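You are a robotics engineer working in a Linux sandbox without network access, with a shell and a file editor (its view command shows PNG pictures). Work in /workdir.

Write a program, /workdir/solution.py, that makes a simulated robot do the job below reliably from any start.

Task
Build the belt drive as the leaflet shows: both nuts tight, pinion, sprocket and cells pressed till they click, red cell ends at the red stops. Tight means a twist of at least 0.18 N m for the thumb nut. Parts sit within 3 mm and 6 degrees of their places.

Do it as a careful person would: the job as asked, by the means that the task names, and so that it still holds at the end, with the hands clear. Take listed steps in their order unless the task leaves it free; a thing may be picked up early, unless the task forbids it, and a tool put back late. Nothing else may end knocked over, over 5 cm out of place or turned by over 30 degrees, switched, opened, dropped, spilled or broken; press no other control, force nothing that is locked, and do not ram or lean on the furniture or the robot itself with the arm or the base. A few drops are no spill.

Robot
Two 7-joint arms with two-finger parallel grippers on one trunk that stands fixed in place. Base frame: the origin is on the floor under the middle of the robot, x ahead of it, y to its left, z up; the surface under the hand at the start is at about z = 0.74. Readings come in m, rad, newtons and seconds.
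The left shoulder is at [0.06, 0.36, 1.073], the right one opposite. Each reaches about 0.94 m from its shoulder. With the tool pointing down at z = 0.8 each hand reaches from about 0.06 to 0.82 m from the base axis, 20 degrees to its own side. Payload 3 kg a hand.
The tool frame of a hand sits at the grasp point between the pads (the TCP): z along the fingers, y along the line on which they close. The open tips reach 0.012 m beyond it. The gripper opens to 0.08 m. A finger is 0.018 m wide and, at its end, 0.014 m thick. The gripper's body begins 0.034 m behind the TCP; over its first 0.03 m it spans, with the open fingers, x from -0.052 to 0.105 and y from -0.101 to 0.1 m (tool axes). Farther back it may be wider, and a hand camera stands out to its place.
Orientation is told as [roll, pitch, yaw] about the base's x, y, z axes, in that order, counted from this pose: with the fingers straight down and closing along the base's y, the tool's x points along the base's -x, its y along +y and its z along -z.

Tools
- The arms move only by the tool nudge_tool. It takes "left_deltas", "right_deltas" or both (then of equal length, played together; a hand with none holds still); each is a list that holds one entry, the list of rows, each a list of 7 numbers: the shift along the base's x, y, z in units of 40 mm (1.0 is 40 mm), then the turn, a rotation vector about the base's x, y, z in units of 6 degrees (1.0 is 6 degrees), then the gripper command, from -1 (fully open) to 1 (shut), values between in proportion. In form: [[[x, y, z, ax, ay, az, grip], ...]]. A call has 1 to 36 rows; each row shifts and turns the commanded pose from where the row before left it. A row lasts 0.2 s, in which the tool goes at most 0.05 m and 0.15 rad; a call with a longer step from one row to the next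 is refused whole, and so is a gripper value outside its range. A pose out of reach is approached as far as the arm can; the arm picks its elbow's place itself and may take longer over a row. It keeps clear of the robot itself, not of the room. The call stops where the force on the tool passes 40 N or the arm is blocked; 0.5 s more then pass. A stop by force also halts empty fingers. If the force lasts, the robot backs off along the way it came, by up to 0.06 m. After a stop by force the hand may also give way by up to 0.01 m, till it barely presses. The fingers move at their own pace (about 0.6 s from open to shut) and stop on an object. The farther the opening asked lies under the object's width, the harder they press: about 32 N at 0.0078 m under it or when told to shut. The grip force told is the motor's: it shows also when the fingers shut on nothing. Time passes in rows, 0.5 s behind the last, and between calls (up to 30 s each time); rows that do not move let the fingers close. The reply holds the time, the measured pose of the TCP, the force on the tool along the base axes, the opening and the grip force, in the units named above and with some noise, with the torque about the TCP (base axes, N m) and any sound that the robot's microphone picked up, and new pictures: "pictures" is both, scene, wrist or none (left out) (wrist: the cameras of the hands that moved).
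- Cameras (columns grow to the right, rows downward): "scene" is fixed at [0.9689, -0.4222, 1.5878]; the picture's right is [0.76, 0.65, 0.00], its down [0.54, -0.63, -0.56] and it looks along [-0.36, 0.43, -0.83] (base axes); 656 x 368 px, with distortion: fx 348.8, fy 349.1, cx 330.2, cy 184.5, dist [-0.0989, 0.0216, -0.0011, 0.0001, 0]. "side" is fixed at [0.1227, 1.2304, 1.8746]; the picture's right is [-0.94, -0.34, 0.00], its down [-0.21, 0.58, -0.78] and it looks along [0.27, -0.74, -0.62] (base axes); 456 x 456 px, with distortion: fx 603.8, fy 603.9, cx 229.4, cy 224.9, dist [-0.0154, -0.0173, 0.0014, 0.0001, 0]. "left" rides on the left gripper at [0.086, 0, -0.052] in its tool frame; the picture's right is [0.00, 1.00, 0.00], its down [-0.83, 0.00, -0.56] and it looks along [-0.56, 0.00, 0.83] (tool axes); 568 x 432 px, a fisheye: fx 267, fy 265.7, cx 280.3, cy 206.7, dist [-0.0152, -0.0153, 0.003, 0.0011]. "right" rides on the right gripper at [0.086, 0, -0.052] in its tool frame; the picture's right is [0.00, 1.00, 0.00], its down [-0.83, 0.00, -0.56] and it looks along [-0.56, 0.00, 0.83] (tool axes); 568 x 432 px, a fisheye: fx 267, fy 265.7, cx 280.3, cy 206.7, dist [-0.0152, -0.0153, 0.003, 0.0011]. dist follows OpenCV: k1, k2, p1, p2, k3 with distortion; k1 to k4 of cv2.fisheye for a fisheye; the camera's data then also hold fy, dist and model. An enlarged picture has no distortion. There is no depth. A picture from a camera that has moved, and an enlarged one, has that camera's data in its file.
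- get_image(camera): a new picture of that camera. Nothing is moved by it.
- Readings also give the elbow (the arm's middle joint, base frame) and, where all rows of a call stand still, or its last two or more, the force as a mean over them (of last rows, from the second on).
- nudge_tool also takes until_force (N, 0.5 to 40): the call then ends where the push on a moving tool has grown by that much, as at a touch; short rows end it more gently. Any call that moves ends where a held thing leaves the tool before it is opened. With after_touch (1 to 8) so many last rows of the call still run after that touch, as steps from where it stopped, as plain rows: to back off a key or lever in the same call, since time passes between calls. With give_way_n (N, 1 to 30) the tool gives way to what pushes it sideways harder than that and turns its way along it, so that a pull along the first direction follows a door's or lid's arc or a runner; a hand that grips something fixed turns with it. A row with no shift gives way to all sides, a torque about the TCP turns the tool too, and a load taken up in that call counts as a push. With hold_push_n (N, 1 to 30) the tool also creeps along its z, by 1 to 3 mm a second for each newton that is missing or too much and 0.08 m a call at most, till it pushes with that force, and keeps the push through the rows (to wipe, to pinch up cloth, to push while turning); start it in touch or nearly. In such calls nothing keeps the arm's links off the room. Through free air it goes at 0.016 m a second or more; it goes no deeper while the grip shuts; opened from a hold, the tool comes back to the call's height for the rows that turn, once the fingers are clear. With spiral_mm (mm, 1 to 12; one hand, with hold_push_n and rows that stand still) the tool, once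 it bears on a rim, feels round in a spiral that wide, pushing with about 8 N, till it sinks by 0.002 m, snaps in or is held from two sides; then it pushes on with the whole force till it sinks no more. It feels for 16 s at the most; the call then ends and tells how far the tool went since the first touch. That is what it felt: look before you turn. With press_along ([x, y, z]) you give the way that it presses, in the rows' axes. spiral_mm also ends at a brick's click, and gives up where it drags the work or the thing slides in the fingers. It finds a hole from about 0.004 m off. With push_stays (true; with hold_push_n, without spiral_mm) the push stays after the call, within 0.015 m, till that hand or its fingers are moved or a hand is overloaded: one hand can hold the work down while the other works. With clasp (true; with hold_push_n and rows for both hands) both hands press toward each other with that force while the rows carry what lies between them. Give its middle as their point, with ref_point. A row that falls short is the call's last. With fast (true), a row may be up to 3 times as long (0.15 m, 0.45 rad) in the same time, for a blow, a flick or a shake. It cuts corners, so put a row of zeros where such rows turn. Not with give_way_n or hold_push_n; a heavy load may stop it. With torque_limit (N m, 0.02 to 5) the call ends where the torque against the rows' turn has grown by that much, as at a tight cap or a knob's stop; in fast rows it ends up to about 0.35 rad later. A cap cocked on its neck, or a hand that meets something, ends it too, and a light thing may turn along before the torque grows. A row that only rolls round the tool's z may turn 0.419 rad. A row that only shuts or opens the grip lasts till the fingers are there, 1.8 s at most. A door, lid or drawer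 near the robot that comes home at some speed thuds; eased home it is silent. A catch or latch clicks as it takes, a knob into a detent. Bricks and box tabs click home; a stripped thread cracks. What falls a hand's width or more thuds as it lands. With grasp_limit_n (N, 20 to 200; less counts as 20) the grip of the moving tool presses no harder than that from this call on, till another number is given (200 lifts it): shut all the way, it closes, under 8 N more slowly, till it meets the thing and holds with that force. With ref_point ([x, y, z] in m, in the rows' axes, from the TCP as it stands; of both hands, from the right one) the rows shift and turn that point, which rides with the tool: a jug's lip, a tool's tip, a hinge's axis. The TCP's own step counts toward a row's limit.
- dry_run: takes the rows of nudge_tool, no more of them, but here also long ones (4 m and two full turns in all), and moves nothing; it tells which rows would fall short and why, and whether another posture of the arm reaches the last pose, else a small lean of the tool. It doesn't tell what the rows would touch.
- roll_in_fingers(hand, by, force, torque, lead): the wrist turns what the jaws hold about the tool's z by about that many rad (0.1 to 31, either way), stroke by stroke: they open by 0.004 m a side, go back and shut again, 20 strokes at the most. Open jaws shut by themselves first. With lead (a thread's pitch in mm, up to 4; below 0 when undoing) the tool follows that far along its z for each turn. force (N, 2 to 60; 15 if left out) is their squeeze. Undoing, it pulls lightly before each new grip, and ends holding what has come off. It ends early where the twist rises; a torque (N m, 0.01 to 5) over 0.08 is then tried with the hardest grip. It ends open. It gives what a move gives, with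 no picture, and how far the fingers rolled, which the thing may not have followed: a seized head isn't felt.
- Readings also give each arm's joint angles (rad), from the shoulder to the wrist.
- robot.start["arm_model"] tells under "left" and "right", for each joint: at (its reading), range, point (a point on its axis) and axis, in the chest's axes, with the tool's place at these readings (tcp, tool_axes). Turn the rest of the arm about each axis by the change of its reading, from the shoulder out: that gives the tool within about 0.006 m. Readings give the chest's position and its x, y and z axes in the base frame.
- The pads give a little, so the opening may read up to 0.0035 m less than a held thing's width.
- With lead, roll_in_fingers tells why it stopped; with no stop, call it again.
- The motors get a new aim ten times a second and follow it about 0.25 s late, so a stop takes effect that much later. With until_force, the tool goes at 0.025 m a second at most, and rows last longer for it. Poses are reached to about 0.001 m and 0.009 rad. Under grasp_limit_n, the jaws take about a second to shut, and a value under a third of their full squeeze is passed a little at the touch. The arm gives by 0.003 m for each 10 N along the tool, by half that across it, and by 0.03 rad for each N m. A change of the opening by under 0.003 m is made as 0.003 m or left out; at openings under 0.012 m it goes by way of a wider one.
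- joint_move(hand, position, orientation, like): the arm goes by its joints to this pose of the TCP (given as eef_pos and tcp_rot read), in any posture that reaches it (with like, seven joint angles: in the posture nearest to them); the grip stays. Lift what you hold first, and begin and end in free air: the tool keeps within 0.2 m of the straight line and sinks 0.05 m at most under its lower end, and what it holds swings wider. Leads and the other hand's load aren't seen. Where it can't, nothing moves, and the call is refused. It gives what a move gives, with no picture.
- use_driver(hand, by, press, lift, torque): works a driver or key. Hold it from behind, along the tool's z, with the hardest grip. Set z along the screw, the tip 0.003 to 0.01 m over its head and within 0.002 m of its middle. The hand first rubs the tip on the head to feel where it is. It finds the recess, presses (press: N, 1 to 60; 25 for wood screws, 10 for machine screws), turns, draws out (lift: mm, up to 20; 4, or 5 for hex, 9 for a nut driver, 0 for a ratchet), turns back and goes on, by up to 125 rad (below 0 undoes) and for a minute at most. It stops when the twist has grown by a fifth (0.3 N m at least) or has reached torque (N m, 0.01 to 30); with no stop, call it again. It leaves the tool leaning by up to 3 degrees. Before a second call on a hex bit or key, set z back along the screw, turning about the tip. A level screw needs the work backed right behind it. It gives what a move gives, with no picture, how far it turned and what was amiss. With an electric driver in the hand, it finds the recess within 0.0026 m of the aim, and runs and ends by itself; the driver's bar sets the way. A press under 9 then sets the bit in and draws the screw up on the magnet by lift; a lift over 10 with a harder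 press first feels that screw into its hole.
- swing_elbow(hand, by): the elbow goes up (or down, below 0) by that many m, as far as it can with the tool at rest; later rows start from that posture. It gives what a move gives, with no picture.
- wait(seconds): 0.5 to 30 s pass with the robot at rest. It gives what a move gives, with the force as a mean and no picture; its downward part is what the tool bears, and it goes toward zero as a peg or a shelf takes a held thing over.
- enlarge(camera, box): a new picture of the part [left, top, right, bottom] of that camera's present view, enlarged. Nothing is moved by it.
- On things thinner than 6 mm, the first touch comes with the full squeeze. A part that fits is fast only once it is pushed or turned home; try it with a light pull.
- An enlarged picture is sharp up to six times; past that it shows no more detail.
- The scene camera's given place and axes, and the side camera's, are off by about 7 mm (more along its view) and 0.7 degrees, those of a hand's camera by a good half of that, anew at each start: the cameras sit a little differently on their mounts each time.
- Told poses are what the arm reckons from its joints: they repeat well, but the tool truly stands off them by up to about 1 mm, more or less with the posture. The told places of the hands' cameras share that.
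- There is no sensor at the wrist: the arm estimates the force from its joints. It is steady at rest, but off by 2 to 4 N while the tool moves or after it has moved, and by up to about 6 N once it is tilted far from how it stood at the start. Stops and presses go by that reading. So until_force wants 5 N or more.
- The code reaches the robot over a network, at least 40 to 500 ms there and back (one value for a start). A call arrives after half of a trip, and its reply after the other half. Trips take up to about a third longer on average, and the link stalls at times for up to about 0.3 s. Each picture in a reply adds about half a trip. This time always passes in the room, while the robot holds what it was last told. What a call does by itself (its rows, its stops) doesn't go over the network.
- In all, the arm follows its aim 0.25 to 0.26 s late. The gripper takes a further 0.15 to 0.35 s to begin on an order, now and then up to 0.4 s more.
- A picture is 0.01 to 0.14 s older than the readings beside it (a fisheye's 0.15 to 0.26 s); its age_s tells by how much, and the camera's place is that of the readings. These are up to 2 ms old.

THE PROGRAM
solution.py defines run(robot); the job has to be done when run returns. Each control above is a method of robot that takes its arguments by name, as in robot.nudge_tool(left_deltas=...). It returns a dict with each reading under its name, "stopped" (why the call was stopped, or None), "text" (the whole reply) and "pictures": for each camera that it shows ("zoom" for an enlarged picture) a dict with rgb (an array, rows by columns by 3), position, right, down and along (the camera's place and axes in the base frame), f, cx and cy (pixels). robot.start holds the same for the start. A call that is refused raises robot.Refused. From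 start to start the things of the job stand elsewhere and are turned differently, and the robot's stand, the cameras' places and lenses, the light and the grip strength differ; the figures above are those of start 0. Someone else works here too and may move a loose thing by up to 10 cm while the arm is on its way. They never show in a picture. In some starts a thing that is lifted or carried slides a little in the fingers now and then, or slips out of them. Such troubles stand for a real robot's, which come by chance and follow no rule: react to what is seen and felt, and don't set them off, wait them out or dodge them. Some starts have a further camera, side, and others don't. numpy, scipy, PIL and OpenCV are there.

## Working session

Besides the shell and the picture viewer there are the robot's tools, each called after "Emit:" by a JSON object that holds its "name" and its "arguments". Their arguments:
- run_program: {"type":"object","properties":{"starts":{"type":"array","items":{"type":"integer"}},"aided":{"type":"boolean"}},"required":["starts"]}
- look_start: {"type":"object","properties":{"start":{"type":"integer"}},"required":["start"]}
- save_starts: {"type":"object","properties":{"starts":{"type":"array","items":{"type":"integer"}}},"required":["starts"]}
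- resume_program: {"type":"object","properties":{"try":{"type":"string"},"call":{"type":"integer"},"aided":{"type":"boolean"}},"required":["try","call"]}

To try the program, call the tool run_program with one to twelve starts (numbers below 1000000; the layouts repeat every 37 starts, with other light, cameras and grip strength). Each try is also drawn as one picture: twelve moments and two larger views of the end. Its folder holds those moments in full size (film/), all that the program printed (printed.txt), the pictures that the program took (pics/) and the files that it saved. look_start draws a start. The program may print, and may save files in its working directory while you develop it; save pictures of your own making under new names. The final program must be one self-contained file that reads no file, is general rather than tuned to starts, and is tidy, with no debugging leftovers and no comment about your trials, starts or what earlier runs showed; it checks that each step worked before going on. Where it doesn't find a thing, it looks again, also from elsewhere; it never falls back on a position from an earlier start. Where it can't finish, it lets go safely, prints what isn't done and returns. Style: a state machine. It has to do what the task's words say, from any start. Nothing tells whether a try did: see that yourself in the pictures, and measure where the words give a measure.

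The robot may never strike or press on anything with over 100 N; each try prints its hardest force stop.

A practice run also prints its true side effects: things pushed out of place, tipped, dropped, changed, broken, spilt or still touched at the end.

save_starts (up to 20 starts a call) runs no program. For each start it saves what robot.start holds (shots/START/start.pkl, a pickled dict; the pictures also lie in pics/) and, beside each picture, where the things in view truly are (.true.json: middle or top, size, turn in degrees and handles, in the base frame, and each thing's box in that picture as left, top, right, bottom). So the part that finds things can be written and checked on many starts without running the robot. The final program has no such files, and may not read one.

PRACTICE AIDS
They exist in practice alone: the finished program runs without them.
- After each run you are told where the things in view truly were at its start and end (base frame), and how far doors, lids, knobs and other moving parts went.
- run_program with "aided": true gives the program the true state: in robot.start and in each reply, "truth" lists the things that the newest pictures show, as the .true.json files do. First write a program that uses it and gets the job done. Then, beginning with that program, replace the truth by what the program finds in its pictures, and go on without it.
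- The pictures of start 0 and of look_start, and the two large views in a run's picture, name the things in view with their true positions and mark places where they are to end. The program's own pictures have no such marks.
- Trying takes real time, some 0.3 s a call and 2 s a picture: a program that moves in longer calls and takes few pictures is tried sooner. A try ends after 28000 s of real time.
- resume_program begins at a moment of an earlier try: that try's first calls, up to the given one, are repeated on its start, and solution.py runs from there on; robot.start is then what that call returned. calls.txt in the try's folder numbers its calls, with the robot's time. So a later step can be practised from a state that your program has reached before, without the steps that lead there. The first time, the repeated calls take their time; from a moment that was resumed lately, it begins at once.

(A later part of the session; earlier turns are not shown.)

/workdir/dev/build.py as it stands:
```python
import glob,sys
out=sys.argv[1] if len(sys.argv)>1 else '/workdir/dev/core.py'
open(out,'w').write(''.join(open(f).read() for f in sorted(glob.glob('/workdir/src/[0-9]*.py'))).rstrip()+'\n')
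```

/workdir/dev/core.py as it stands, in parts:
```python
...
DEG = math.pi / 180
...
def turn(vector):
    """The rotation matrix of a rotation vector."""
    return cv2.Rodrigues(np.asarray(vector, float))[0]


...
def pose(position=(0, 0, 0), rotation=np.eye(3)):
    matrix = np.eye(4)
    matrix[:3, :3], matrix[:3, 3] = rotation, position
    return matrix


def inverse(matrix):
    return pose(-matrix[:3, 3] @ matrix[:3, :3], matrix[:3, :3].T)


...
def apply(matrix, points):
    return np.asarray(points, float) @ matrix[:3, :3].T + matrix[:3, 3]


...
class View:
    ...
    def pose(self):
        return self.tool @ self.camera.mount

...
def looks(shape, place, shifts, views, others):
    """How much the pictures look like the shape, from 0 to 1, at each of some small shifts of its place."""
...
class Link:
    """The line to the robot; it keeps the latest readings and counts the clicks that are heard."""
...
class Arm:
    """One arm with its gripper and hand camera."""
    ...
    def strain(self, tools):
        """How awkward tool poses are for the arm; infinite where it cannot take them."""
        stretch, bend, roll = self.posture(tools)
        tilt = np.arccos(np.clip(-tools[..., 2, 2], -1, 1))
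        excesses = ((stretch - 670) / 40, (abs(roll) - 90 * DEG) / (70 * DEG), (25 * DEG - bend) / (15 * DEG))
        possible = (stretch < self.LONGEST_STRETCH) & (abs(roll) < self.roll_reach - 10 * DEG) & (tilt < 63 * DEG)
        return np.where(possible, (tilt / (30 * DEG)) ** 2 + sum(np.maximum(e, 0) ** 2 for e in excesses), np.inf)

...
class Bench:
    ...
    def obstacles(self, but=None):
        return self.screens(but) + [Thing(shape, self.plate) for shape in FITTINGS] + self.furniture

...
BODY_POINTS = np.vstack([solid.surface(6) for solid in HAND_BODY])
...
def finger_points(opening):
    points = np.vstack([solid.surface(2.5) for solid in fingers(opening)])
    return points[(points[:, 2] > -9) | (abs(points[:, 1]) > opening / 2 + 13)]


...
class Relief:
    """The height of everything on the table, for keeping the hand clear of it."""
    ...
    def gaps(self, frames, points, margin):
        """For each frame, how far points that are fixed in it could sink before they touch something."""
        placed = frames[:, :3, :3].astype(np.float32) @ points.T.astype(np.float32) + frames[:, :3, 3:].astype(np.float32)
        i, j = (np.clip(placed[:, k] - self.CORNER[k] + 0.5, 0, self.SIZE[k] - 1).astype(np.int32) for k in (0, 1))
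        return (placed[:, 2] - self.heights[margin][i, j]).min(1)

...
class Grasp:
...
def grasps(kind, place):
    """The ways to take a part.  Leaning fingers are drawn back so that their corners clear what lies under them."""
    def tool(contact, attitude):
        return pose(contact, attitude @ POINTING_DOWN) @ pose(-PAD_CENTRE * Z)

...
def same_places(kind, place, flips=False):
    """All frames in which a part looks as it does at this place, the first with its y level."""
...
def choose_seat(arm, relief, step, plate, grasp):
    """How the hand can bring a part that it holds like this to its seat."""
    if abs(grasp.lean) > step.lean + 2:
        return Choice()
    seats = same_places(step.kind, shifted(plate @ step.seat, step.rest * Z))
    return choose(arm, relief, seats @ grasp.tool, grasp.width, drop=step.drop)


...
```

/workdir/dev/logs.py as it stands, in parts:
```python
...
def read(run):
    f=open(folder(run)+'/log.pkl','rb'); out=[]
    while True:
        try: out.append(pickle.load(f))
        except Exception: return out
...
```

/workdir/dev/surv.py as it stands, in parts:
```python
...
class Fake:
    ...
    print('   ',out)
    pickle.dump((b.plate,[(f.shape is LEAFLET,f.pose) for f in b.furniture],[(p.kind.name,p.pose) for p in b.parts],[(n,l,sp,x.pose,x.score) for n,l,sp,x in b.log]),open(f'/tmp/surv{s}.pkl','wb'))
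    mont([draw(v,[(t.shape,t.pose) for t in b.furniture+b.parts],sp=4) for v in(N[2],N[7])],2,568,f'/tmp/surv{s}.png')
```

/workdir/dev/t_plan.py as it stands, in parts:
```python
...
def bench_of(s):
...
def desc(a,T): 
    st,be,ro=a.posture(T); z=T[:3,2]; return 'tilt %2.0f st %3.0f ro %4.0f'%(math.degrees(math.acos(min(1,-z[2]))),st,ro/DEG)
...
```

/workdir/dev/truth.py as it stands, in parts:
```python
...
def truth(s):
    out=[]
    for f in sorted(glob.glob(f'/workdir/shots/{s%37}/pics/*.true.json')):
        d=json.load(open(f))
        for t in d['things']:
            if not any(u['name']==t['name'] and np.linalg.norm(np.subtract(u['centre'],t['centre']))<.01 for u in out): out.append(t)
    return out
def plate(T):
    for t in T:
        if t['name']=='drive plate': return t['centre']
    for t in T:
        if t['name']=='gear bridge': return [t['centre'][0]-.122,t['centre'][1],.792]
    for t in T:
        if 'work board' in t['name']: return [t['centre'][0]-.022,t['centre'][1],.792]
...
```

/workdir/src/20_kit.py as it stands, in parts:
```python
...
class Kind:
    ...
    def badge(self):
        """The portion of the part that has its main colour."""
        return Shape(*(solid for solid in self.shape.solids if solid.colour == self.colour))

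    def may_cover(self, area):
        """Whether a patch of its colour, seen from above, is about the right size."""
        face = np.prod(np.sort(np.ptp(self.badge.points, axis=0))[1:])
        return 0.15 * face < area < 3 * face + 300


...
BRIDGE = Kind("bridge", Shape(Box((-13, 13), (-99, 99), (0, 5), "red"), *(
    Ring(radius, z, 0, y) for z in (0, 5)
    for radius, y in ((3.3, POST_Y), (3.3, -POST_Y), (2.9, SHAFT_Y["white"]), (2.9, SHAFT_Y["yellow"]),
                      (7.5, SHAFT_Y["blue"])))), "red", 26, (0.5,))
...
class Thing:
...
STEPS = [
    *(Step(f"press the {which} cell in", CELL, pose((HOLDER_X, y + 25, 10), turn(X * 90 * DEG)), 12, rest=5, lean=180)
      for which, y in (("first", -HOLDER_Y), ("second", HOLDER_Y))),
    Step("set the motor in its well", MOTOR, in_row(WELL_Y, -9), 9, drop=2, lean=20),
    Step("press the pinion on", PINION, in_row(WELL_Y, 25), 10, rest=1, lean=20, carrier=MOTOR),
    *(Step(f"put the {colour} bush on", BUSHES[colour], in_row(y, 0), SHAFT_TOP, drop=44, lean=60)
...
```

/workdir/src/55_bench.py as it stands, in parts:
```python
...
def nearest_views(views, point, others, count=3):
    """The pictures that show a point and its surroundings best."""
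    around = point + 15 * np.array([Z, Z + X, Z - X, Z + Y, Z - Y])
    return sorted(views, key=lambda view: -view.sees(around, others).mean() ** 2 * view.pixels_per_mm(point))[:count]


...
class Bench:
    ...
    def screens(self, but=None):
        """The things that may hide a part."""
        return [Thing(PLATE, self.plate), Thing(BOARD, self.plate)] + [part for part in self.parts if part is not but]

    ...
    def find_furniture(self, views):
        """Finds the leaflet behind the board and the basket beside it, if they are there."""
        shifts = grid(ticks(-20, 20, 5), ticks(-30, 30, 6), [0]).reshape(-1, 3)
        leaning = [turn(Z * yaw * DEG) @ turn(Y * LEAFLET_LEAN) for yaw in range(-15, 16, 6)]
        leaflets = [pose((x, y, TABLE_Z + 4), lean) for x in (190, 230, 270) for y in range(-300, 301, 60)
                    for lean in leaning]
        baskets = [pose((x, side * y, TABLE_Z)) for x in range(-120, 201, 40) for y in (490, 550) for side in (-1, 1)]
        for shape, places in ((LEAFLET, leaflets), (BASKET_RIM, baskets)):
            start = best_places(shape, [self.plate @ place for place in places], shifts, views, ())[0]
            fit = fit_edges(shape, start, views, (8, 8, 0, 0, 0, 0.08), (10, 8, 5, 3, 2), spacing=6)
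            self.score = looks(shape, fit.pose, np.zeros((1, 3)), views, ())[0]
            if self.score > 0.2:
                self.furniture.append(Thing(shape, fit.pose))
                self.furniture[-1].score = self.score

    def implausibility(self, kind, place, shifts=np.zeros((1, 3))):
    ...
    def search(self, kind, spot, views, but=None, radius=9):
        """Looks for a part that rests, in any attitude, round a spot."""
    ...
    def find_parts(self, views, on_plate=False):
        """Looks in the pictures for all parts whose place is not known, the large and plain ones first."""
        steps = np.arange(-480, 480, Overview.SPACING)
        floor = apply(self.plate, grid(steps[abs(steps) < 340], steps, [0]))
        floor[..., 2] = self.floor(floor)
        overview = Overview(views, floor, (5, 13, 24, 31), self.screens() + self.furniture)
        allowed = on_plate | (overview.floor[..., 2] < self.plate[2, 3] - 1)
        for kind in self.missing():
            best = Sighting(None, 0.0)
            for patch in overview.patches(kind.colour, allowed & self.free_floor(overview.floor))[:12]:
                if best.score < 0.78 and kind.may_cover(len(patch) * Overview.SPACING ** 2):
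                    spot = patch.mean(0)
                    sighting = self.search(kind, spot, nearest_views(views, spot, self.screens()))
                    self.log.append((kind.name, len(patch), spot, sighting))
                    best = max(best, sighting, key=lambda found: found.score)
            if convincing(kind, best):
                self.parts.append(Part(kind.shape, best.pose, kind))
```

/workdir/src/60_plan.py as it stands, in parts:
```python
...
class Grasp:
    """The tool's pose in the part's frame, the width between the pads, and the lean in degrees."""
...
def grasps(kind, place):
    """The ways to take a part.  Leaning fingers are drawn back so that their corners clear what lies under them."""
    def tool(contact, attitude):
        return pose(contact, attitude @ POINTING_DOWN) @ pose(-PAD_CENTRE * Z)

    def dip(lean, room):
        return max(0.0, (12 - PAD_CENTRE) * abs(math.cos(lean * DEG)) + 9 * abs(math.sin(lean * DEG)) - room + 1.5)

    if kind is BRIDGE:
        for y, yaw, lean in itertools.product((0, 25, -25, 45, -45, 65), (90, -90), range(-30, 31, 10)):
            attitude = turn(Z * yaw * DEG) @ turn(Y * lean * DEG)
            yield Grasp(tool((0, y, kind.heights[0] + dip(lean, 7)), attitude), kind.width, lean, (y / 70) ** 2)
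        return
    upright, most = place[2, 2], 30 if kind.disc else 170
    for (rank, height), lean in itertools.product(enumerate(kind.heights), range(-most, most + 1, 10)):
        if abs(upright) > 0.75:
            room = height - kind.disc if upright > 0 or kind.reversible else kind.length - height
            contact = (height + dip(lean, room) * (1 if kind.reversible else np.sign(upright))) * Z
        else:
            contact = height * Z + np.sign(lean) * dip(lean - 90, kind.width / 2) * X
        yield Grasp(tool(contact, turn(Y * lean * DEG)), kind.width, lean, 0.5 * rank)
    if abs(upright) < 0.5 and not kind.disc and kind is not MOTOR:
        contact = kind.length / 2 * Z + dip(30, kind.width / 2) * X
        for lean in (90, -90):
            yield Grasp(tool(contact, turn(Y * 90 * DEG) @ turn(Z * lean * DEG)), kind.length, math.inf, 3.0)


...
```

```bash
cd /workdir && python3 dev/build.py && cd dev && cat > /tmp/dbg.py <<'E'
from t_plan import *
s=0
b=bench_of(s); L=read(s); link=Link(Fake(L)); arms=[Arm(link,n) for n in('left','right')]
print(b.plate)
for f in b.furniture: print(inverse(b.plate)@f.pose)
for st in STEPS[:10]:
    ps=[p for p in b.parts if p.kind is st.kind and not p.fitted]
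    if ps: ps[0].pose=b.plate@st.seat; ps[0].fitted=True
p=[p for p in b.parts if p.kind is BRIDGE][0]; print(inverse(b.plate)@p.pose)
rel=Relief(b.obstacles(p),b.table)
for g in grasps(BRIDGE,p.pose):
    T=(p.pose@g.tool)[None]; a=arms[0]
    st=a.strain(T)[0]
    if np.isfinite(st):
        c=choose_seat(a,rel,STEPS[10],b.plate,g)
        print(g.tool[:3,3],g.lean,desc(a,T[0]),'%.1f'%st,'fing %.1f body %.1f'%(rel.gaps(T,finger_points(34),0)[0],rel.gaps(T,BODY_POINTS,1)[0]),'seat %.1f'%c.cost)
E
PYTHONPATH=. python3 /tmp/dbg.py
```

```text
Traceback (most recent call last):
  File "/tmp/dbg.py", line 1, in <module>
    from t_plan import *
  File "/workdir/dev/t_plan.py", line 1, in <module>
    from surv import *
  File "/workdir/dev/surv.py", line 1, in <module>
    from logs import *
  File "/workdir/dev/logs.py", line 1, in <module>
    import pickle,glob,numpy as np,cv2
ModuleNotFoundError: No module named 'cv2'
```

View /tmp/surv0.png

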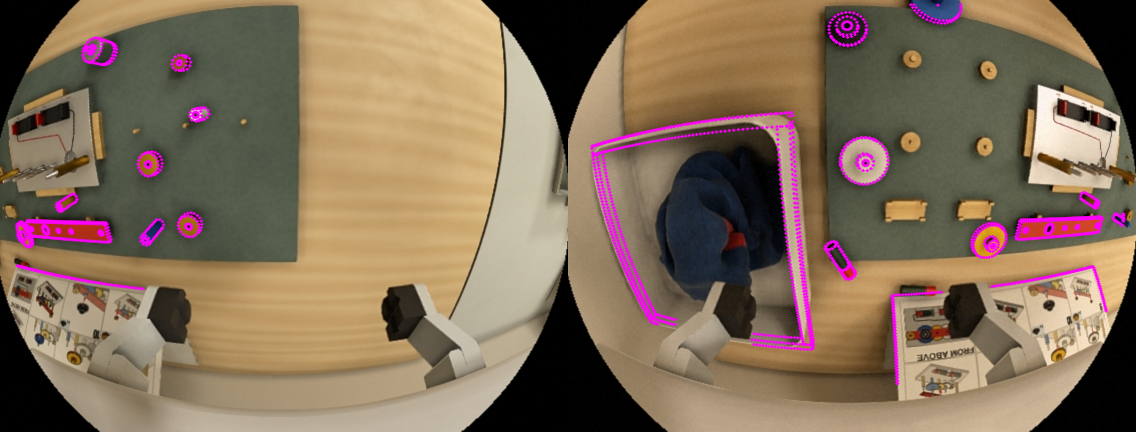

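```bash
cd /workdir/dev && echo $PYTHONPATH; cp /tmp/dbg.py dbg.py && python3 dbg.py
```

```text
[[  1.    -0.     0.   657.99]
 [  0.     1.     0.    43.32]
 [  0.     0.     1.   761.29]
 [  0.     0.     0.     1.  ]]
[[  0.87  -0.01   0.5  223.75]
 [  0.     1.     0.   -49.1 ]
 [ -0.5    0.     0.87 -17.  ]
 [  0.     0.     0.     1.  ]]
[[   1.      0.      0.    118.73]
 [  -0.      1.      0.   -486.44]
 [   0.      0.      1.    -21.  ]
 [   0.      0.      0.      1.  ]]
[[  1.     0.     0.   122.01]
 [ -0.     1.     0.    -0.74]
 [ -0.     0.     1.    -2.5 ]
 [  0.     0.     0.     1.  ]]
[0.   1.22 8.38] 10 tilt 10 st 693 ro  150 1.2 fing 4.5 body -28.3 seat 0.8
[0.   2.39 9.35] 20 tilt 20 st 685 ro  139 1.1 fing 4.5 body -32.4 seat 0.9
[0.   3.5  9.89] 30 tilt 30 st 680 ro  127 1.3 fing 4.5 body -34.7 seat 1.2
[-0.    3.5   9.89] -30 tilt 30 st 680 ro  -53 1.1 fing 4.5 body -34.7 seat inf
[-0.    2.39  9.35] -20 tilt 20 st 685 ro  -41 0.6 fing 4.5 body -32.4 seat inf
[-0.    1.22  8.38] -10 tilt 10 st 693 ro  -30 0.5 fing 4.5 body -28.3 seat 0.1
[0.  0.  7.5] 0 tilt  0 st 706 ro  -21 0.8 fing 5.0 body -25.0 seat 0.0
[ 0.   26.22  8.38] 10 tilt 10 st 685 ro  148 0.9 fing 4.5 body -24.1 seat 0.8
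[ 0.   27.39  9.35] 20 tilt 20 st 677 ro  137 0.9 fing 4.5 body -22.1 seat 0.8
[ 0.   28.5   9.89] 30 tilt 30 st 673 ro  125 1.3 fing 4.5 body -19.7 seat 1.2
[-0.   28.5   9.89] -30 tilt 30 st 673 ro  -55 1.0 fing 4.5 body -19.7 seat 2.6
[-0.   27.39  9.35] -20 tilt 20 st 677 ro  -43 0.5 fing 4.5 body -22.1 seat 2.0
[-0.   26.22  8.38] -10 tilt 10 st 685 ro  -32 0.2 fing 4.5 body -24.1 seat 0.1
[ 0.  25.   7.5] 0 tilt  0 st 696 ro  -23 0.4 fing 5.0 body -25.0 seat 0.0
[  0.   -23.78   8.38] 10 tilt 10 st 703 ro  153 1.6 fing 4.5 body -34.0 seat 0.9
[  0.   -22.61   9.35] 20 tilt 20 st 693 ro  142 1.3 fing 4.5 body -28.3 seat 0.9
[  0.   -21.5    9.89] 30 tilt 30 st 687 ro  130 1.5 fing 4.5 body -28.7 seat 1.2
[ -0.   -21.5    9.89] -30 tilt 30 st 687 ro  -50 1.2 fing 4.5 body -28.7 seat inf
[ -0.   -22.61   9.35] -20 tilt 20 st 693 ro  -38 0.8 fing 4.5 body -28.3 seat inf
[ -0.   -23.78   8.38] -10 tilt 10 st 703 ro  -27 0.8 fing 4.5 body -34.0 seat 0.1
[ 0.   46.22  8.38] 10 tilt 10 st 678 ro  146 0.8 fing 4.5 body -21.0 seat 0.7
[ 0.   47.39  9.35] 20 tilt 20 st 671 ro  135 0.9 fing 4.5 body -31.1 seat 0.8
[ 0.   48.5   9.89] 30 tilt 30 st 669 ro  123 1.2 fing 4.5 body -47.7 seat 1.1
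[-0.   48.5   9.89] -30 tilt 30 st 669 ro  -57 1.0 fing 4.5 body -47.7 seat 1.0
[-0.   47.39  9.35] -20 tilt 20 st 671 ro  -45 0.4 fing 4.5 body -31.1 seat 0.4
[-0.   46.22  8.38] -10 tilt 10 st 678 ro  -34 0.2 fing 4.5 body -21.0 seat 0.1
[ 0.  45.   7.5] 0 tilt  0 st 689 ro  -24 0.2 fing 5.0 body -25.0 seat 0.0
[ 0.   43.78  8.38] 10 tilt 10 st 703 ro  -17 0.8 fing 4.5 body -27.2 seat 0.1
[  0.   -42.61   9.35] 20 tilt 20 st 700 ro  144 1.6 fing 4.5 body -36.2 seat 1.0
[  0.   -41.5    9.89] 30 tilt 30 st 693 ro  133 1.7 fing 4.5 body -37.7 seat 1.2
[ -0.   -41.5    9.89] -30 tilt 30 st 693 ro  -47 1.3 fing 4.5 body -37.7 seat inf
[ -0.   -42.61   9.35] -20 tilt 20 st 700 ro  -36 1.0 fing 4.5 body -36.2 seat 0.5
[ 0.   66.22  8.38] 10 tilt 10 st 672 ro  144 0.7 fing -5.1 body -38.3 seat 0.7
[ 0.   67.39  9.35] 20 tilt 20 st 666 ro  133 0.8 fing -4.7 body -40.3 seat 0.7
[ 0.   68.5   9.89] 30 tilt 30 st 664 ro  121 1.2 fing -5.5 body -41.7 seat 1.1
[-0.   68.5   9.89] -30 tilt 30 st 664 ro  -59 1.0 fing -5.5 body -41.7 seat 1.0
[-0.   67.39  9.35] -20 tilt 20 st 666 ro  -47 0.4 fing -4.7 body -40.3 seat 0.4
[-0.   66.22  8.38] -10 tilt 10 st 672 ro  -36 0.1 fing -5.1 body -38.3 seat 0.1
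[ 0.  65.   7.5] 0 tilt  0 st 682 ro  -26 0.1 fing -5.0 body -35.0 seat 0.0
[ 0.   63.78  8.38] 10 tilt 10 st 695 ro  -18 0.5 fing -4.7 body -6.3 seat 0.1
```

```bash
cd /workdir/dev && python3 truth.py | cut -c1-330; python3 - <<'E'
from truth import *
print([(s,round(plate(truth(s))[0]*1e3),round(plate(truth(s))[1]*1e3)) for s in range(37)])
E
```

```text
can motor              37 X -222.0 0.0 Y -101.0 213.0 z 754.0 771.0 x 436.0 658.0 y -135.0 277.0 tilts [(9, 90), (12, 90), (15, 90), (29, 90), (36, 90)]
white bush             37 X -142.0 135.0 Y 243.0 359.0 z 746.0 762.0 x 516.0 793.0 y 213.0 452.0 tilts [(17, 90)]
white gear             37 X -144.0 187.0 Y -320.0 -150.0 z 753.0 765.0 x 514.0 845.0 y -377.0 -107.0 tilts [(2, 12), (3, 21), (4, 20), (11, 11), (14, 11), (17, 12), (19, 11), (21, 8), (23, 12), (24, 13), (28, 14), (31, 16), (32, 11), (33, 12)]
yellow bush            37 X 7.0 195.0 Y -92.0 226.0 z 746.0 766.0 x 665.0 853.0 y -85.0 284.0 tilts [(16, 90)]
yellow gear            37 X -26.0 174.0 Y -225.0 -117.0 z 755.0 765.0 x 632.0 832.0 y -276.0 -45.0 tilts [(5, 11), (7, 19), (13, 12), (16, 11), (17, 10), (25, 11), (29, 12), (34, 12), (35, 12)]
blue bush              37 X 2.0 191.0 Y -31.0 228.0 z 746.0 770.0 x 660.0 849.0 y -88.0 307.0 tilts [(23, 78), (28, 90), (30, 90)]
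blue gear              37 X -146.0 145.0 Y -325.0 -141.0 z 762.0 774.0 x 512.0 803.0 y -282.0 -48.0 tilts [(0, 13), (1, 9), (2, 9), (5, 11), (7, 9), (9, 15), (11, 16), (12, 12), (13, 10), (14, 10), (20, 10), (23, 14), (25, 11), (26, 19), (27, 17), (29, 12), (30, 11), (32, 9)]
gear bridge            37 X 122.0 122.0 Y 0.0 0.0 z 761.0 761.0 x 780.0 830.0 y -57.0 93.0 tilts []
motor pinion           37 X -63.0 -63.0 Y 225.0 225.0 z 762.0 762.0 x 595.0 645.0 y 168.0 318.0 tilts []
thumb nut              74 X 11.0 187.0 Y 100.0 229.0 z 747.0 756.0 x 669.0 848.0 y 43.0 318.0 tilts [(5, 54), (5, 55)]
chain sprocket         37 X -151.0 -59.0 Y -351.0 -255.0 z 747.0 764.0 x 507.0 599.0 y -374.0 -162.0 tilts [(6, 22), (15, 28), (23, 22), (29, 23), (32, 25), (33, 20), (34, 19), (35, 23)]
cell                   74 X 6.0 229.0 Y -338.0 -141.0 z 747.0 762.0 x 664.0 887.0 y -393.0 -57.0 tilts [(0, 45), (1, 136), (3, 19), (5, 23), (8, 157), (11, 158), (15, 152), (16, 22), (21, 179), (24, 69), (25, 8), (28, 112), (36, 22)]
drive plate            35 X 0.0 0.0 Y 0.0 0.0 z 792.0 792.0 x 658.0 708.0 y -57.0 93.0 tilts []
belt drive work board  30 X 22.0 22.0 Y 0.0 0.0 z 751.0 751.0 x 680.0 730.0 y -57.0 93.0 tilts []
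blue t-shirt           7 X 124.0 125.0 Y -480.0 -480.0 z 775.0 775.0 x 782.0 783.0 y -537.0 -437.0 tilts []
laundry basket         2 X 122.0 122.0 Y -493.0 -493.0 z 780.0 780.0 x 780.0 780.0 y -450.0 -450.0 tilts []
[(0, 658, 43), (1, 658, 43), (2, 658, -7), (3, 658, -7), (4, 658, 43), (5, 658, 43), (6, 658, -7), (7, 658, -57), (8, 658, -7), (9, 658, -57), (10, 658, -57), (11, 658, 43), (12, 658, 93), (13, 658, 43), (14, 658, -57), (15, 658, -7), (16, 658, 43), (17, 658, 43), (18, 658, 43), (19, 658, 93), (20, 658, -57), (21, 658, 93), (22, 658, 43), (23, 658, 43), (24, 658, -57), (25, 658, 43), (26, 658, 43), (27, 658, 43), (28, 658, 43), (29, 708, 93), (30, 658, -57), (31, 658, 43), (32, 658, 43), (33, 658, 43), (34, 658, -7), (35, 658, 43), (36, 658, 43)]
```

```bash
cd /workdir && python3 - <<'E'
import re
def sub(f,a,b):
    s=open(f).read(); assert s.count(a)==1,(f,a,s.count(a)); open(f,'w').write(s.replace(a,b))
sub('src/20_kit.py','3 * face + 300','3 * face + 900')
sub('src/55_bench.py','''                    spot = patch.mean(0)
                    sighting = self.search(kind, spot, nearest_views(views, spot, self.screens()))
                    self.log.append((kind.name, len(patch), spot, sighting))
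''','''                    spot = patch.mean(0)
                    radius = np.clip(np.ptp(patch, axis=0).max() / 2 - kind.badge.reach + 6, 9, 18)
                    sighting = self.search(kind, spot, nearest_views(views, spot, self.screens()), radius=radius)
''')
sub('src/55_bench.py','''            self.score = looks(shape, fit.pose, np.zeros((1, 3)), views, ())[0]
            if self.score > 0.2:
                self.furniture.append(Thing(shape, fit.pose))
                self.furniture[-1].score = self.score
''','''            if looks(shape, fit.pose, np.zeros((1, 3)), views, ())[0] > 0.2:
                self.furniture.append(Thing(shape, fit.pose))
''')
sub('src/60_plan.py','''(0, 25, -25, 45, -45, 65), (90, -90), range(-30, 31, 10)''','''(0, 25, -25, 45, -45, 50, -50), (90, -90), range(-30, 31, 5)''')
sub('src/60_plan.py','''        contact = kind.length / 2 * Z + dip(30, kind.width / 2) * X
        for lean in (90, -90):
            yield Grasp(tool(contact, turn(Y * 90 * DEG) @ turn(Z * lean * DEG)), kind.length, math.inf, 3.0)
''','''        for back, aside, yaw in itertools.product((3, 6), (0, 4, -4), (90, -90)):
            attitude = turn(Y * 90 * DEG) @ turn(Z * yaw * DEG)
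            yield Grasp(tool((back, aside, kind.length / 2), attitude), kind.length, math.inf, (back + abs(aside)) / 2)
''')
sub('dev/surv.py',',[(n,l,sp,x.pose,x.score) for n,l,sp,x in b.log]',',[]')
E
python3 dev/build.py && cd dev && python3 surv.py 0 && python3 t_plan.py 0 && python3 t_plan.py 5 9 15 17 23 24 28 29 30 35
```

```text
0 [ 2.12  3.18 28.53]    ['cell d119.7 tilt 95/45']
0 press the first cell in NO PLAN [ 160.88 -326.87   -5.  ] [0.89 0.45 0.  ]
0 cell         r cost 22.8 lean  inf | pick tilt 45 st 666 ro  -17 | STAGE tilt  0 st 534 ro   87 lift 0
0 cell         r cost  1.2 lean   90 | pick tilt  0 st 535 ro   -3 | seat  tilt 15 st 594 ro   12 lift 0
0 motor        l cost  2.6 lean    0 | pick tilt  0 st 454 ro   66 | seat  tilt  0 st 593 ro    0 lift 2
0 pinion       l cost  1.2 lean   10 | pick tilt 10 st 500 ro   52 | seat  tilt 10 st 611 ro   -5 lift 0
0 white bush   l cost  1.3 lean    0 | pick tilt  0 st 514 ro   -8 | seat  tilt  0 st 606 ro  -57 lift 10
0 yellow bush  l cost  1.1 lean    0 | pick tilt  0 st 649 ro   60 | seat  tilt  0 st 619 ro  -55 lift 2
0 blue bush    l cost  1.0 lean    0 | pick tilt  0 st 643 ro   56 | seat  tilt  0 st 635 ro  -52 lift 0
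0 white gear   r cost  1.6 lean  -10 | pick tilt 10 st 562 ro  133 | seat  tilt 10 st 639 ro   32 lift 0
0 yellow gear  r cost  1.2 lean  -10 | pick tilt 10 st 671 ro   47 | seat  tilt 10 st 620 ro   38 lift 0
0 blue gear    r cost  1.4 lean   10 | pick tilt  7 st 416 ro   53 | seat  tilt 10 st 667 ro   71 lift 0
0 put the bridge on NO PLAN [122.01  -0.74   0.  ] [0. 0. 1.]
0 thumb nut    l cost  1.0 lean    0 | pick tilt  0 st 636 ro  -89 | seat  tilt  0 st 577 ro   65 lift 0
0 thumb nut    l cost  1.0 lean    0 | pick tilt  0 st 571 ro  -85 | seat  tilt  0 st 656 ro   78 lift 0
0 sprocket     r cost  1.2 lean    0 | pick tilt  0 st 435 ro  -58 | seat  tilt  0 st 634 ro   75 lift 0
0 time 2
5 cell         r cost 22.0 lean  -50 | pick tilt 40 st 661 ro  128 | STAGE tilt 40 st 395 ro   27 lift 0
5 put the bridge on NO PLAN [121.97  -0.09   0.  ] [-0. -0.  1.]
5 tighten the first nut NO PLAN [175.03 216.89 -10.  ] [ 0.81 -0.09  0.57]
5 tighten the second nut NO PLAN [176.   105.89  -9.  ] [ 0.77 -0.19  0.6 ]
5 time 2
9 press the first cell in NO PLAN [ 151.15 -326.15   -5.  ] [ 0.97 -0.23  0.  ]
9 cell         r cost 19.1 lean  inf | pick tilt  9 st 634 ro  -89 | STAGE tilt  0 st 505 ro    8 lift 0
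9 motor        l cost 16.9 lean  110 | pick tilt 20 st 576 ro   72 | STAGE tilt 20 st 507 ro   -8 lift 0
9 motor        l cost 16.9 lean  110 | pick tilt 20 st 507 ro   -8 | STAGE tilt 20 st 507 ro   -8 lift 0
9 motor        l cost 16.9 lean  110 | pick tilt 20 st 507 ro   -8 | STAGE tilt 20 st 507 ro   -8 lift 0
9 put the bridge on NO PLAN [121.98  -0.17   0.  ] [ 0. -0.  1.]
9 thumb nut    l cost 15.2 lean  -10 | pick tilt 10 st 698 ro   64 | STAGE tilt 10 st 507 ro  -82 lift 0
9 thumb nut    l cost 13.0 lean    0 | pick tilt  0 st 669 ro  -68 | STAGE tilt  0 st 492 ro  -88 lift 0
9 time 3
15 cell         r cost 23.9 lean  inf | pick tilt 30 st 670 ro   -5 | STAGE tilt  0 st 418 ro   54 lift 0
15 cell         r cost 17.5 lean  inf | pick tilt  0 st 545 ro   -3 | STAGE tilt  0 st 520 ro   82 lift 0
15 motor        l cost 16.9 lean  110 | pick tilt 20 st 465 ro   58 | STAGE tilt 20 st 485 ro   -9 lift 0
15 motor        l cost 16.9 lean  110 | pick tilt 20 st 485 ro   -9 | STAGE tilt 20 st 485 ro   -9 lift 0
15 motor        l cost 16.9 lean  110 | pick tilt 20 st 485 ro   -9 | STAGE tilt 20 st 485 ro   -9 lift 0
15 put the bridge on NO PLAN [122.08  -0.5    0.  ] [0. 0. 1.]
15 thumb nut    l cost 14.7 lean   10 | pick tilt 10 st 624 ro   87 | STAGE tilt 10 st 506 ro   60 lift 0
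15 time 3
17 cell         r cost 22.1 lean  -50 | pick tilt 40 st 631 ro  -21 | STAGE tilt 40 st 409 ro   23 lift 0
17 cell         r cost  4.3 lean  -70 | pick tilt 20 st 403 ro    4 | seat  tilt 21 st 544 ro  126 lift 0
17 motor        l cost  4.1 lean    0 | pick tilt  0 st 537 ro  -87 | seat  tilt  0 st 593 ro  -15 lift 2
17 white bush   l cost  7.0 lean  -40 | pick tilt 50 st 373 ro   49 | seat  tilt 40 st 661 ro  -88 lift 43
17 put the bridge on NO PLAN [122.43  -0.01   0.  ] [ 0. -0.  1.]
17 time 2
23 press the first cell in NO PLAN [ 138.94 -279.89   -5.  ] [-0.99  0.11  0.  ]
23 cell         r cost 19.1 lean  inf | pick tilt  0 st 632 ro   59 | STAGE tilt  0 st 454 ro   15 lift 0
23 blue bush    l cost 21.1 lean  120 | pick tilt 38 st 663 ro  -55 | STAGE tilt 30 st 486 ro    2 lift 0
23 blue bush    l cost  6.2 lean  -40 | pick tilt 50 st 539 ro   75 | seat  tilt 40 st 661 ro  -79 lift 18
23 put the bridge on NO PLAN [121.37   0.13   0.  ] [0. 0. 1.]
23 time 3
24 press the second cell in NO PLAN [ 206.   -331.22  -14.  ] [-0.44 -0.9   0.  ]
24 put the bridge on NO PLAN [121.82  -0.26   0.  ] [-0. -0.  1.]
24 thumb nut    l cost 15.3 lean   30 | pick tilt 30 st 692 ro  -89 | STAGE tilt 30 st 605 ro   61 lift 0
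24 thumb nut    l cost 13.0 lean    0 | pick tilt  0 st 611 ro    4 | STAGE tilt  0 st 500 ro   71 lift 0
24 time 2
28 cell         r cost 19.6 lean  inf | pick tilt 15 st 694 ro   38 | STAGE tilt  0 st 533 ro  -26 lift 0
28 blue bush    l cost  8.6 lean  -50 | pick tilt 40 st 630 ro   26 | seat  tilt 50 st 673 ro  -84 lift 39
28 put the bridge on NO PLAN [122.1    0.36   0.  ] [-0.  0.  1.]
28 time 2
29 cell         r cost  4.4 lean  110 | pick tilt 20 st 698 ro -130 | seat  tilt 25 st 662 ro   16 lift 0
29 cell         r cost 20.0 lean  inf | pick tilt 23 st 696 ro  -12 | STAGE tilt  0 st 522 ro   -6 lift 0
29 motor        l cost 16.9 lean  110 | pick tilt 20 st 507 ro   58 | STAGE tilt 20 st 503 ro  -17 lift 0
29 motor        l cost 16.9 lean  110 | pick tilt 20 st 503 ro  -17 | STAGE tilt 20 st 503 ro  -17 lift 0
29 motor        l cost 16.9 lean  110 | pick tilt 20 st 503 ro  -17 | STAGE tilt 20 st 503 ro  -17 lift 0
29 put the bridge on NO PLAN [122.14   0.54   0.  ] [ 0. -0.  1.]
29 thumb nut    l cost 13.2 lean  -10 | pick tilt 10 st 676 ro   49 | STAGE tilt 10 st 500 ro  -56 lift 0
29 time 3
30 press the first cell in NO PLAN [  92.96 -319.52   -5.  ] [ 0.69 -0.73  0.  ]
30 blue bush    l cost 10.8 lean  -60 | pick tilt 30 st 664 ro  -87 | seat  tilt 60 st 614 ro  -96 lift 44
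30 put the bridge on NO PLAN [122.39  -0.55   0.  ] [ 0. -0.  1.]
30 thumb nut    l cost 13.2 lean  -10 | pick tilt 10 st 661 ro   70 | STAGE tilt 10 st 506 ro  -82 lift 0
30 time 2
35 cell         r cost  4.2 lean  -90 | pick tilt  0 st 681 ro  -12 | seat  tilt 22 st 540 ro -145 lift 0
35 cell         r cost 20.0 lean  inf | pick tilt 30 st 669 ro    2 | STAGE tilt  0 st 529 ro  -27 lift 0
35 put the bridge on NO PLAN [122.39  -1.24   0.  ] [-0. -0.  1.]
35 time 2
```

```bash
cd /workdir/dev && cat > dbg.py <<'E'
from t_plan import *
def why(s,si,near_):
    b=bench_of(s); L=read(s); link=Link(Fake(L)); arms=[Arm(link,n) for n in('left','right')]
    for st in STEPS[:si]:
        ps=[p for p in b.parts if p.kind is st.kind and not p.fitted]
        if ps: ps[0].pose=b.plate@st.seat; ps[0].fitted=True
    I=inverse(b.plate)
    p=min((p for p in b.parts if p.kind is STEPS[si].kind and not p.fitted),key=lambda p:np.linalg.norm(apply(I,p.middle)[:2]-near_))
    print('==',s,p.kind.name,apply(I,p.middle),p.pose[:3,2],'furn',[(I@f.pose)[:3,3] for f in b.furniture],[(q.kind.name,apply(I,q.middle)) for q in b.parts if q is not p and np.linalg.norm(q.middle-p.middle)<90])
    rel=Relief(b.obstacles(p),b.table); out=[]
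    for a in arms:
      for g in grasps(p.kind,p.pose):
        T=same_places(p.kind,p.pose,True)@g.tool; st=a.strain(T); T=T[np.isfinite(st)]
        if len(T):
            f=rel.gaps(T,finger_points(round(g.width+8)),0)-.6; bo=rel.gaps(T,BODY_POINTS,1)-3; b0=rel.gaps(T,BODY_POINTS,0)-1
            for t,x,y,z in zip(T,f,bo,b0): out.append((min(x,y),x,y,z,a,g,t))
    out.sort(key=lambda o:-o[0])
    for m,x,y,z,a,g,t in out[:4]+sorted(out,key=lambda o:-min(o[1],o[3]))[:3]:
        pts=apply(t,BODY_POINTS); gp=np.array([rel.gaps(t[None],q[None],1)[0] for q in BODY_POINTS[::1]]); k=gp.argmin()
        print(a.name[0],g.tool[:3,3],g.lean,desc(a,t),'fing %.1f body %.1f/%.1f'%(x,y,z),'at',BODY_POINTS[k],apply(I,pts[k]))
if __name__=='__main__':
  why(0,10,(122,0)); why(5,11,(175,217)); why(9,0,(151,-326)); why(23,0,(139,-280)); why(24,0,(206,-331)); why(30,0,(93,-320))
E
python3 dbg.py
```

```text
== 0 bridge [122.01  -0.74   0.  ] [0. 0. 1.] furn [array([223.75, -49.1 , -17.  ]), array([ 118.73, -486.44,  -21.  ])] []
l [ 0.   51.22  8.38] 10 tilt 10 st 677 ro  146 fing 3.9 body -17.6/0.0 at [-21.    95.06 -58.  ] [26.98 81.27 59.35]
l [-0.   51.22  8.38] -10 tilt 10 st 677 ro  -34 fing 3.9 body -17.6/0.0 at [ 21.   -95.06 -58.  ] [26.98 81.27 59.35]
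l [ 0.   46.81  8.92] 15 tilt 15 st 674 ro  140 fing 3.9 body -20.0/-6.4 at [-21.    95.06 -58.  ] [26.98 81.41 57.01]
l [-0.   46.81  8.92] -15 tilt 15 st 674 ro  -40 fing 3.9 body -20.0/-6.4 at [ 21.   -95.06 -58.  ] [26.98 81.41 57.01]
l [ 0.   51.22  8.38] 10 tilt 10 st 677 ro  146 fing 3.9 body -17.6/0.0 at [-21.    95.06 -58.  ] [26.98 81.27 59.35]
l [-0.   51.22  8.38] -10 tilt 10 st 677 ro  -34 fing 3.9 body -17.6/0.0 at [ 21.   -95.06 -58.  ] [26.98 81.27 59.35]
l [ 0.   46.22  8.38] 10 tilt 10 st 678 ro  146 fing 3.9 body -24.0/0.0 at [ 21.    95.06 -34.  ] [26.96 30.74 43.01]
== 5 thumb nut [175.03 216.89 -10.  ] [ 0.81 -0.09  0.57] furn [array([212.25,  -0.78, -17.  ]), array([ 118.65, -486.51,  -21.  ])] []
l [-6.06  0.   14.5 ] -60 tilt 14 st 691 ro   25 fing 0.2 body 26.2/28.4 at [ 21.    59.41 -34.  ] [170.67 287.07  17.18]
l [-6.06  0.   14.5 ] -60 tilt 14 st 692 ro   67 fing 0.2 body 1.4/3.5 at [   3. -101.  -34.] [175.35 109.08  10.18]
l [-6.06  0.   14.5 ] -60 tilt  8 st 687 ro   35 fing -0.6 body 23.5/26.1 at [100.29  -8.4  -34.  ] [ 75.09 230.64  24.46]
l [-6.58  0.   13.39] -70 tilt 20 st 663 ro   17 fing -1.1 body 8.2/10.2 at [106.  14. -34.] [ 72.6  261.12  -0.83]
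l [-6.06  0.   14.5 ] -60 tilt 14 st 691 ro   25 fing 0.2 body 26.2/28.4 at [ 21.    59.41 -34.  ] [170.67 287.07  17.18]
l [-6.06  0.   14.5 ] -60 tilt 14 st 692 ro   67 fing 0.2 body 1.4/3.5 at [   3. -101.  -34.] [175.35 109.08  10.18]
l [-6.06  0.   14.5 ] -60 tilt  8 st 687 ro   35 fing -0.6 body 23.5/26.1 at [100.29  -8.4  -34.  ] [ 75.09 230.64  24.46]
== 9 cell [ 151.15 -326.15   -5.  ] [ 0.97 -0.23  0.  ] furn [array([ 204.38, -120.48,  -17.  ]), array([ 119.9 , -487.08,  -21.  ])] []
r [-7.88  0.   13.78] -100 tilt 25 st 653 ro   83 fing -8.2 body -8.4/-5.1 at [ 15.   -59.41 -34.  ] [ 110.86 -357.75   53.62]
r [-7.  0. 15.] -90 tilt 23 st 683 ro   75 fing -7.7 body -8.6/-6.6 at [-21.   -53.47 -34.  ] [ 154.05 -361.49   53.42]
r [-7.88  0.   23.78] -100 tilt 25 st 662 ro   82 fing -8.2 body -9.3/-5.4 at [ 21.   -59.41 -34.  ] [ 114.75 -359.08   52.66]
r [-7.88  0.   33.78] -100 tilt 25 st 670 ro   80 fing -8.2 body -9.7/-7.3 at [  9.   -53.47 -34.  ] [ 137.43 -358.01   52.31]
r [-7.  0. 15.] -90 tilt 23 st 683 ro   75 fing -7.7 body -8.6/-6.6 at [-21.   -53.47 -34.  ] [ 154.05 -361.49   53.42]
r [-7.  0. 25.] -90 tilt 23 st 692 ro   74 fing -7.7 body -10.9/-6.6 at [-21.   -47.53 -34.  ] [ 165.05 -358.47   51.14]
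r [-7.88  0.   13.78] -100 tilt 25 st 653 ro   83 fing -8.2 body -8.4/-5.1 at [ 15.   -59.41 -34.  ] [ 110.86 -357.75   53.62]
== 23 cell [ 138.94 -279.89   -5.  ] [-0.99  0.11  0.  ] furn [array([211.1 ,   9.07, -17.  ]), array([ 118.82, -487.24,  -21.  ])] [('yellow gear', array([ 154.07, -193.92,   -4.  ]))]
r [13.  0. 25.] inf tilt  0 st 667 ro  151 fing -3.5 body 35.1/37.1 at [ 77.43  -2.8  -34.  ] [ 144.67 -202.63   42.08]
r [13.  4. 25.] inf tilt  0 st 669 ro  151 fing -3.5 body 35.1/37.1 at [ 77.43  -2.8  -34.  ] [ 145.11 -198.65   42.08]
r [13. -4. 25.] inf tilt  0 st 666 ro  150 fing -3.5 body 35.1/37.1 at [ 83.14  -2.8  -34.  ] [ 144.86 -200.92   42.08]
r [13.  0. 25.] inf tilt  8 st 661 ro  143 fing -3.5 body 40.1/42.1 at [  3.   -53.47 -34.  ] [  85.45 -277.16   42.07]
r [13.  0. 25.] inf tilt  0 st 667 ro  151 fing -3.5 body 35.1/37.1 at [ 77.43  -2.8  -34.  ] [ 144.67 -202.63   42.08]
r [13.  4. 25.] inf tilt  0 st 669 ro  151 fing -3.5 body 35.1/37.1 at [ 77.43  -2.8  -34.  ] [ 145.11 -198.65   42.08]
r [13. -4. 25.] inf tilt  0 st 666 ro  150 fing -3.5 body 35.1/37.1 at [ 83.14  -2.8  -34.  ] [ 144.86 -200.92   42.08]
== 24 cell [ 206.   -331.22  -14.  ] [-0.44 -0.9   0.  ] furn [array([219.03,   1.45, -17.  ]), array([ 125.35, -487.38,  -21.  ])] []
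r [ 8.85  0.   12.61] 110 tilt 30 st 705 ro   10 fing -8.2 body -17.3/-15.3 at [ 83.14  14.   -34.  ] [ 146.66 -362.22   44.69]
r [ 8.85  0.   22.61] 110 tilt 30 st 700 ro   11 fing -8.2 body -20.9/-18.9 at [ 71.71  14.   -34.  ] [ 148.33 -362.22   41.08]
r [ 8.85  0.   32.61] 110 tilt 30 st 696 ro   12 fing -8.2 body -22.7/-20.7 at [ 66.  14. -34.] [ 146.95 -366.71   39.27]
r [ 7.88  0.   33.78] 100 tilt 18 st 694 ro   -3 fing -5.3 body -24.8/-21.2 at [ 21.   -29.71 -34.  ] [ 210.83 -359.89   37.24]
r [ 8.85  0.   12.61] 110 tilt 30 st 705 ro   10 fing -8.2 body -17.3/-15.3 at [ 83.14  14.   -34.  ] [ 146.66 -362.22   44.69]
r [ 8.85  0.   22.61] 110 tilt 30 st 700 ro   11 fing -8.2 body -20.9/-18.9 at [ 71.71  14.   -34.  ] [ 148.33 -362.22   41.08]
r [ 7.  0. 25.] 90 tilt 23 st 668 ro   -2 fing -7.7 body -38.0/-19.8 at [ 66.    14.   -39.86] [ 149.07 -376.68   24.01]
== 30 cell [  92.96 -319.52   -5.  ] [ 0.69 -0.73  0.  ] furn [array([217.39,   8.05, -17.  ]), array([ 120.36, -486.65,  -21.  ])] []
r [-8.85  0.   12.61] -110 tilt 25 st 607 ro  122 fing -5.3 body -2.4/0.8 at [   3. -101.  -34.] [  10.95 -359.64   59.64]
r [ 8.85  0.   12.61] 110 tilt 25 st 607 ro  -58 fing -5.3 body -2.4/1.6 at [ -3. 101. -34.] [  10.95 -359.64   59.64]
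r [ 9.39  0.   11.5 ] 120 tilt 33 st 595 ro  -44 fing -5.3 body -1.8/3.1 at [  3. 101. -34.] [  10.33 -358.77   60.18]
r [ 9.48  0.   10.5 ] 130 tilt 42 st 587 ro  -30 fing -5.3 body -4.1/-0.6 at [-21.   -71.29 -34.  ] [ 111.46 -230.25   -2.1 ]
r [-8.85  0.   12.61] -110 tilt 25 st 607 ro  122 fing -5.3 body -2.4/0.8 at [   3. -101.  -34.] [  10.95 -359.64   59.64]
r [ 8.85  0.   12.61] 110 tilt 25 st 607 ro  -58 fing -5.3 body -2.4/1.6 at [ -3. 101. -34.] [  10.95 -359.64   59.64]
r [ 9.39  0.   11.5 ] 120 tilt 33 st 595 ro  -44 fing -5.3 body -1.8/3.1 at [  3. 101. -34.] [  10.33 -358.77   60.18]
```

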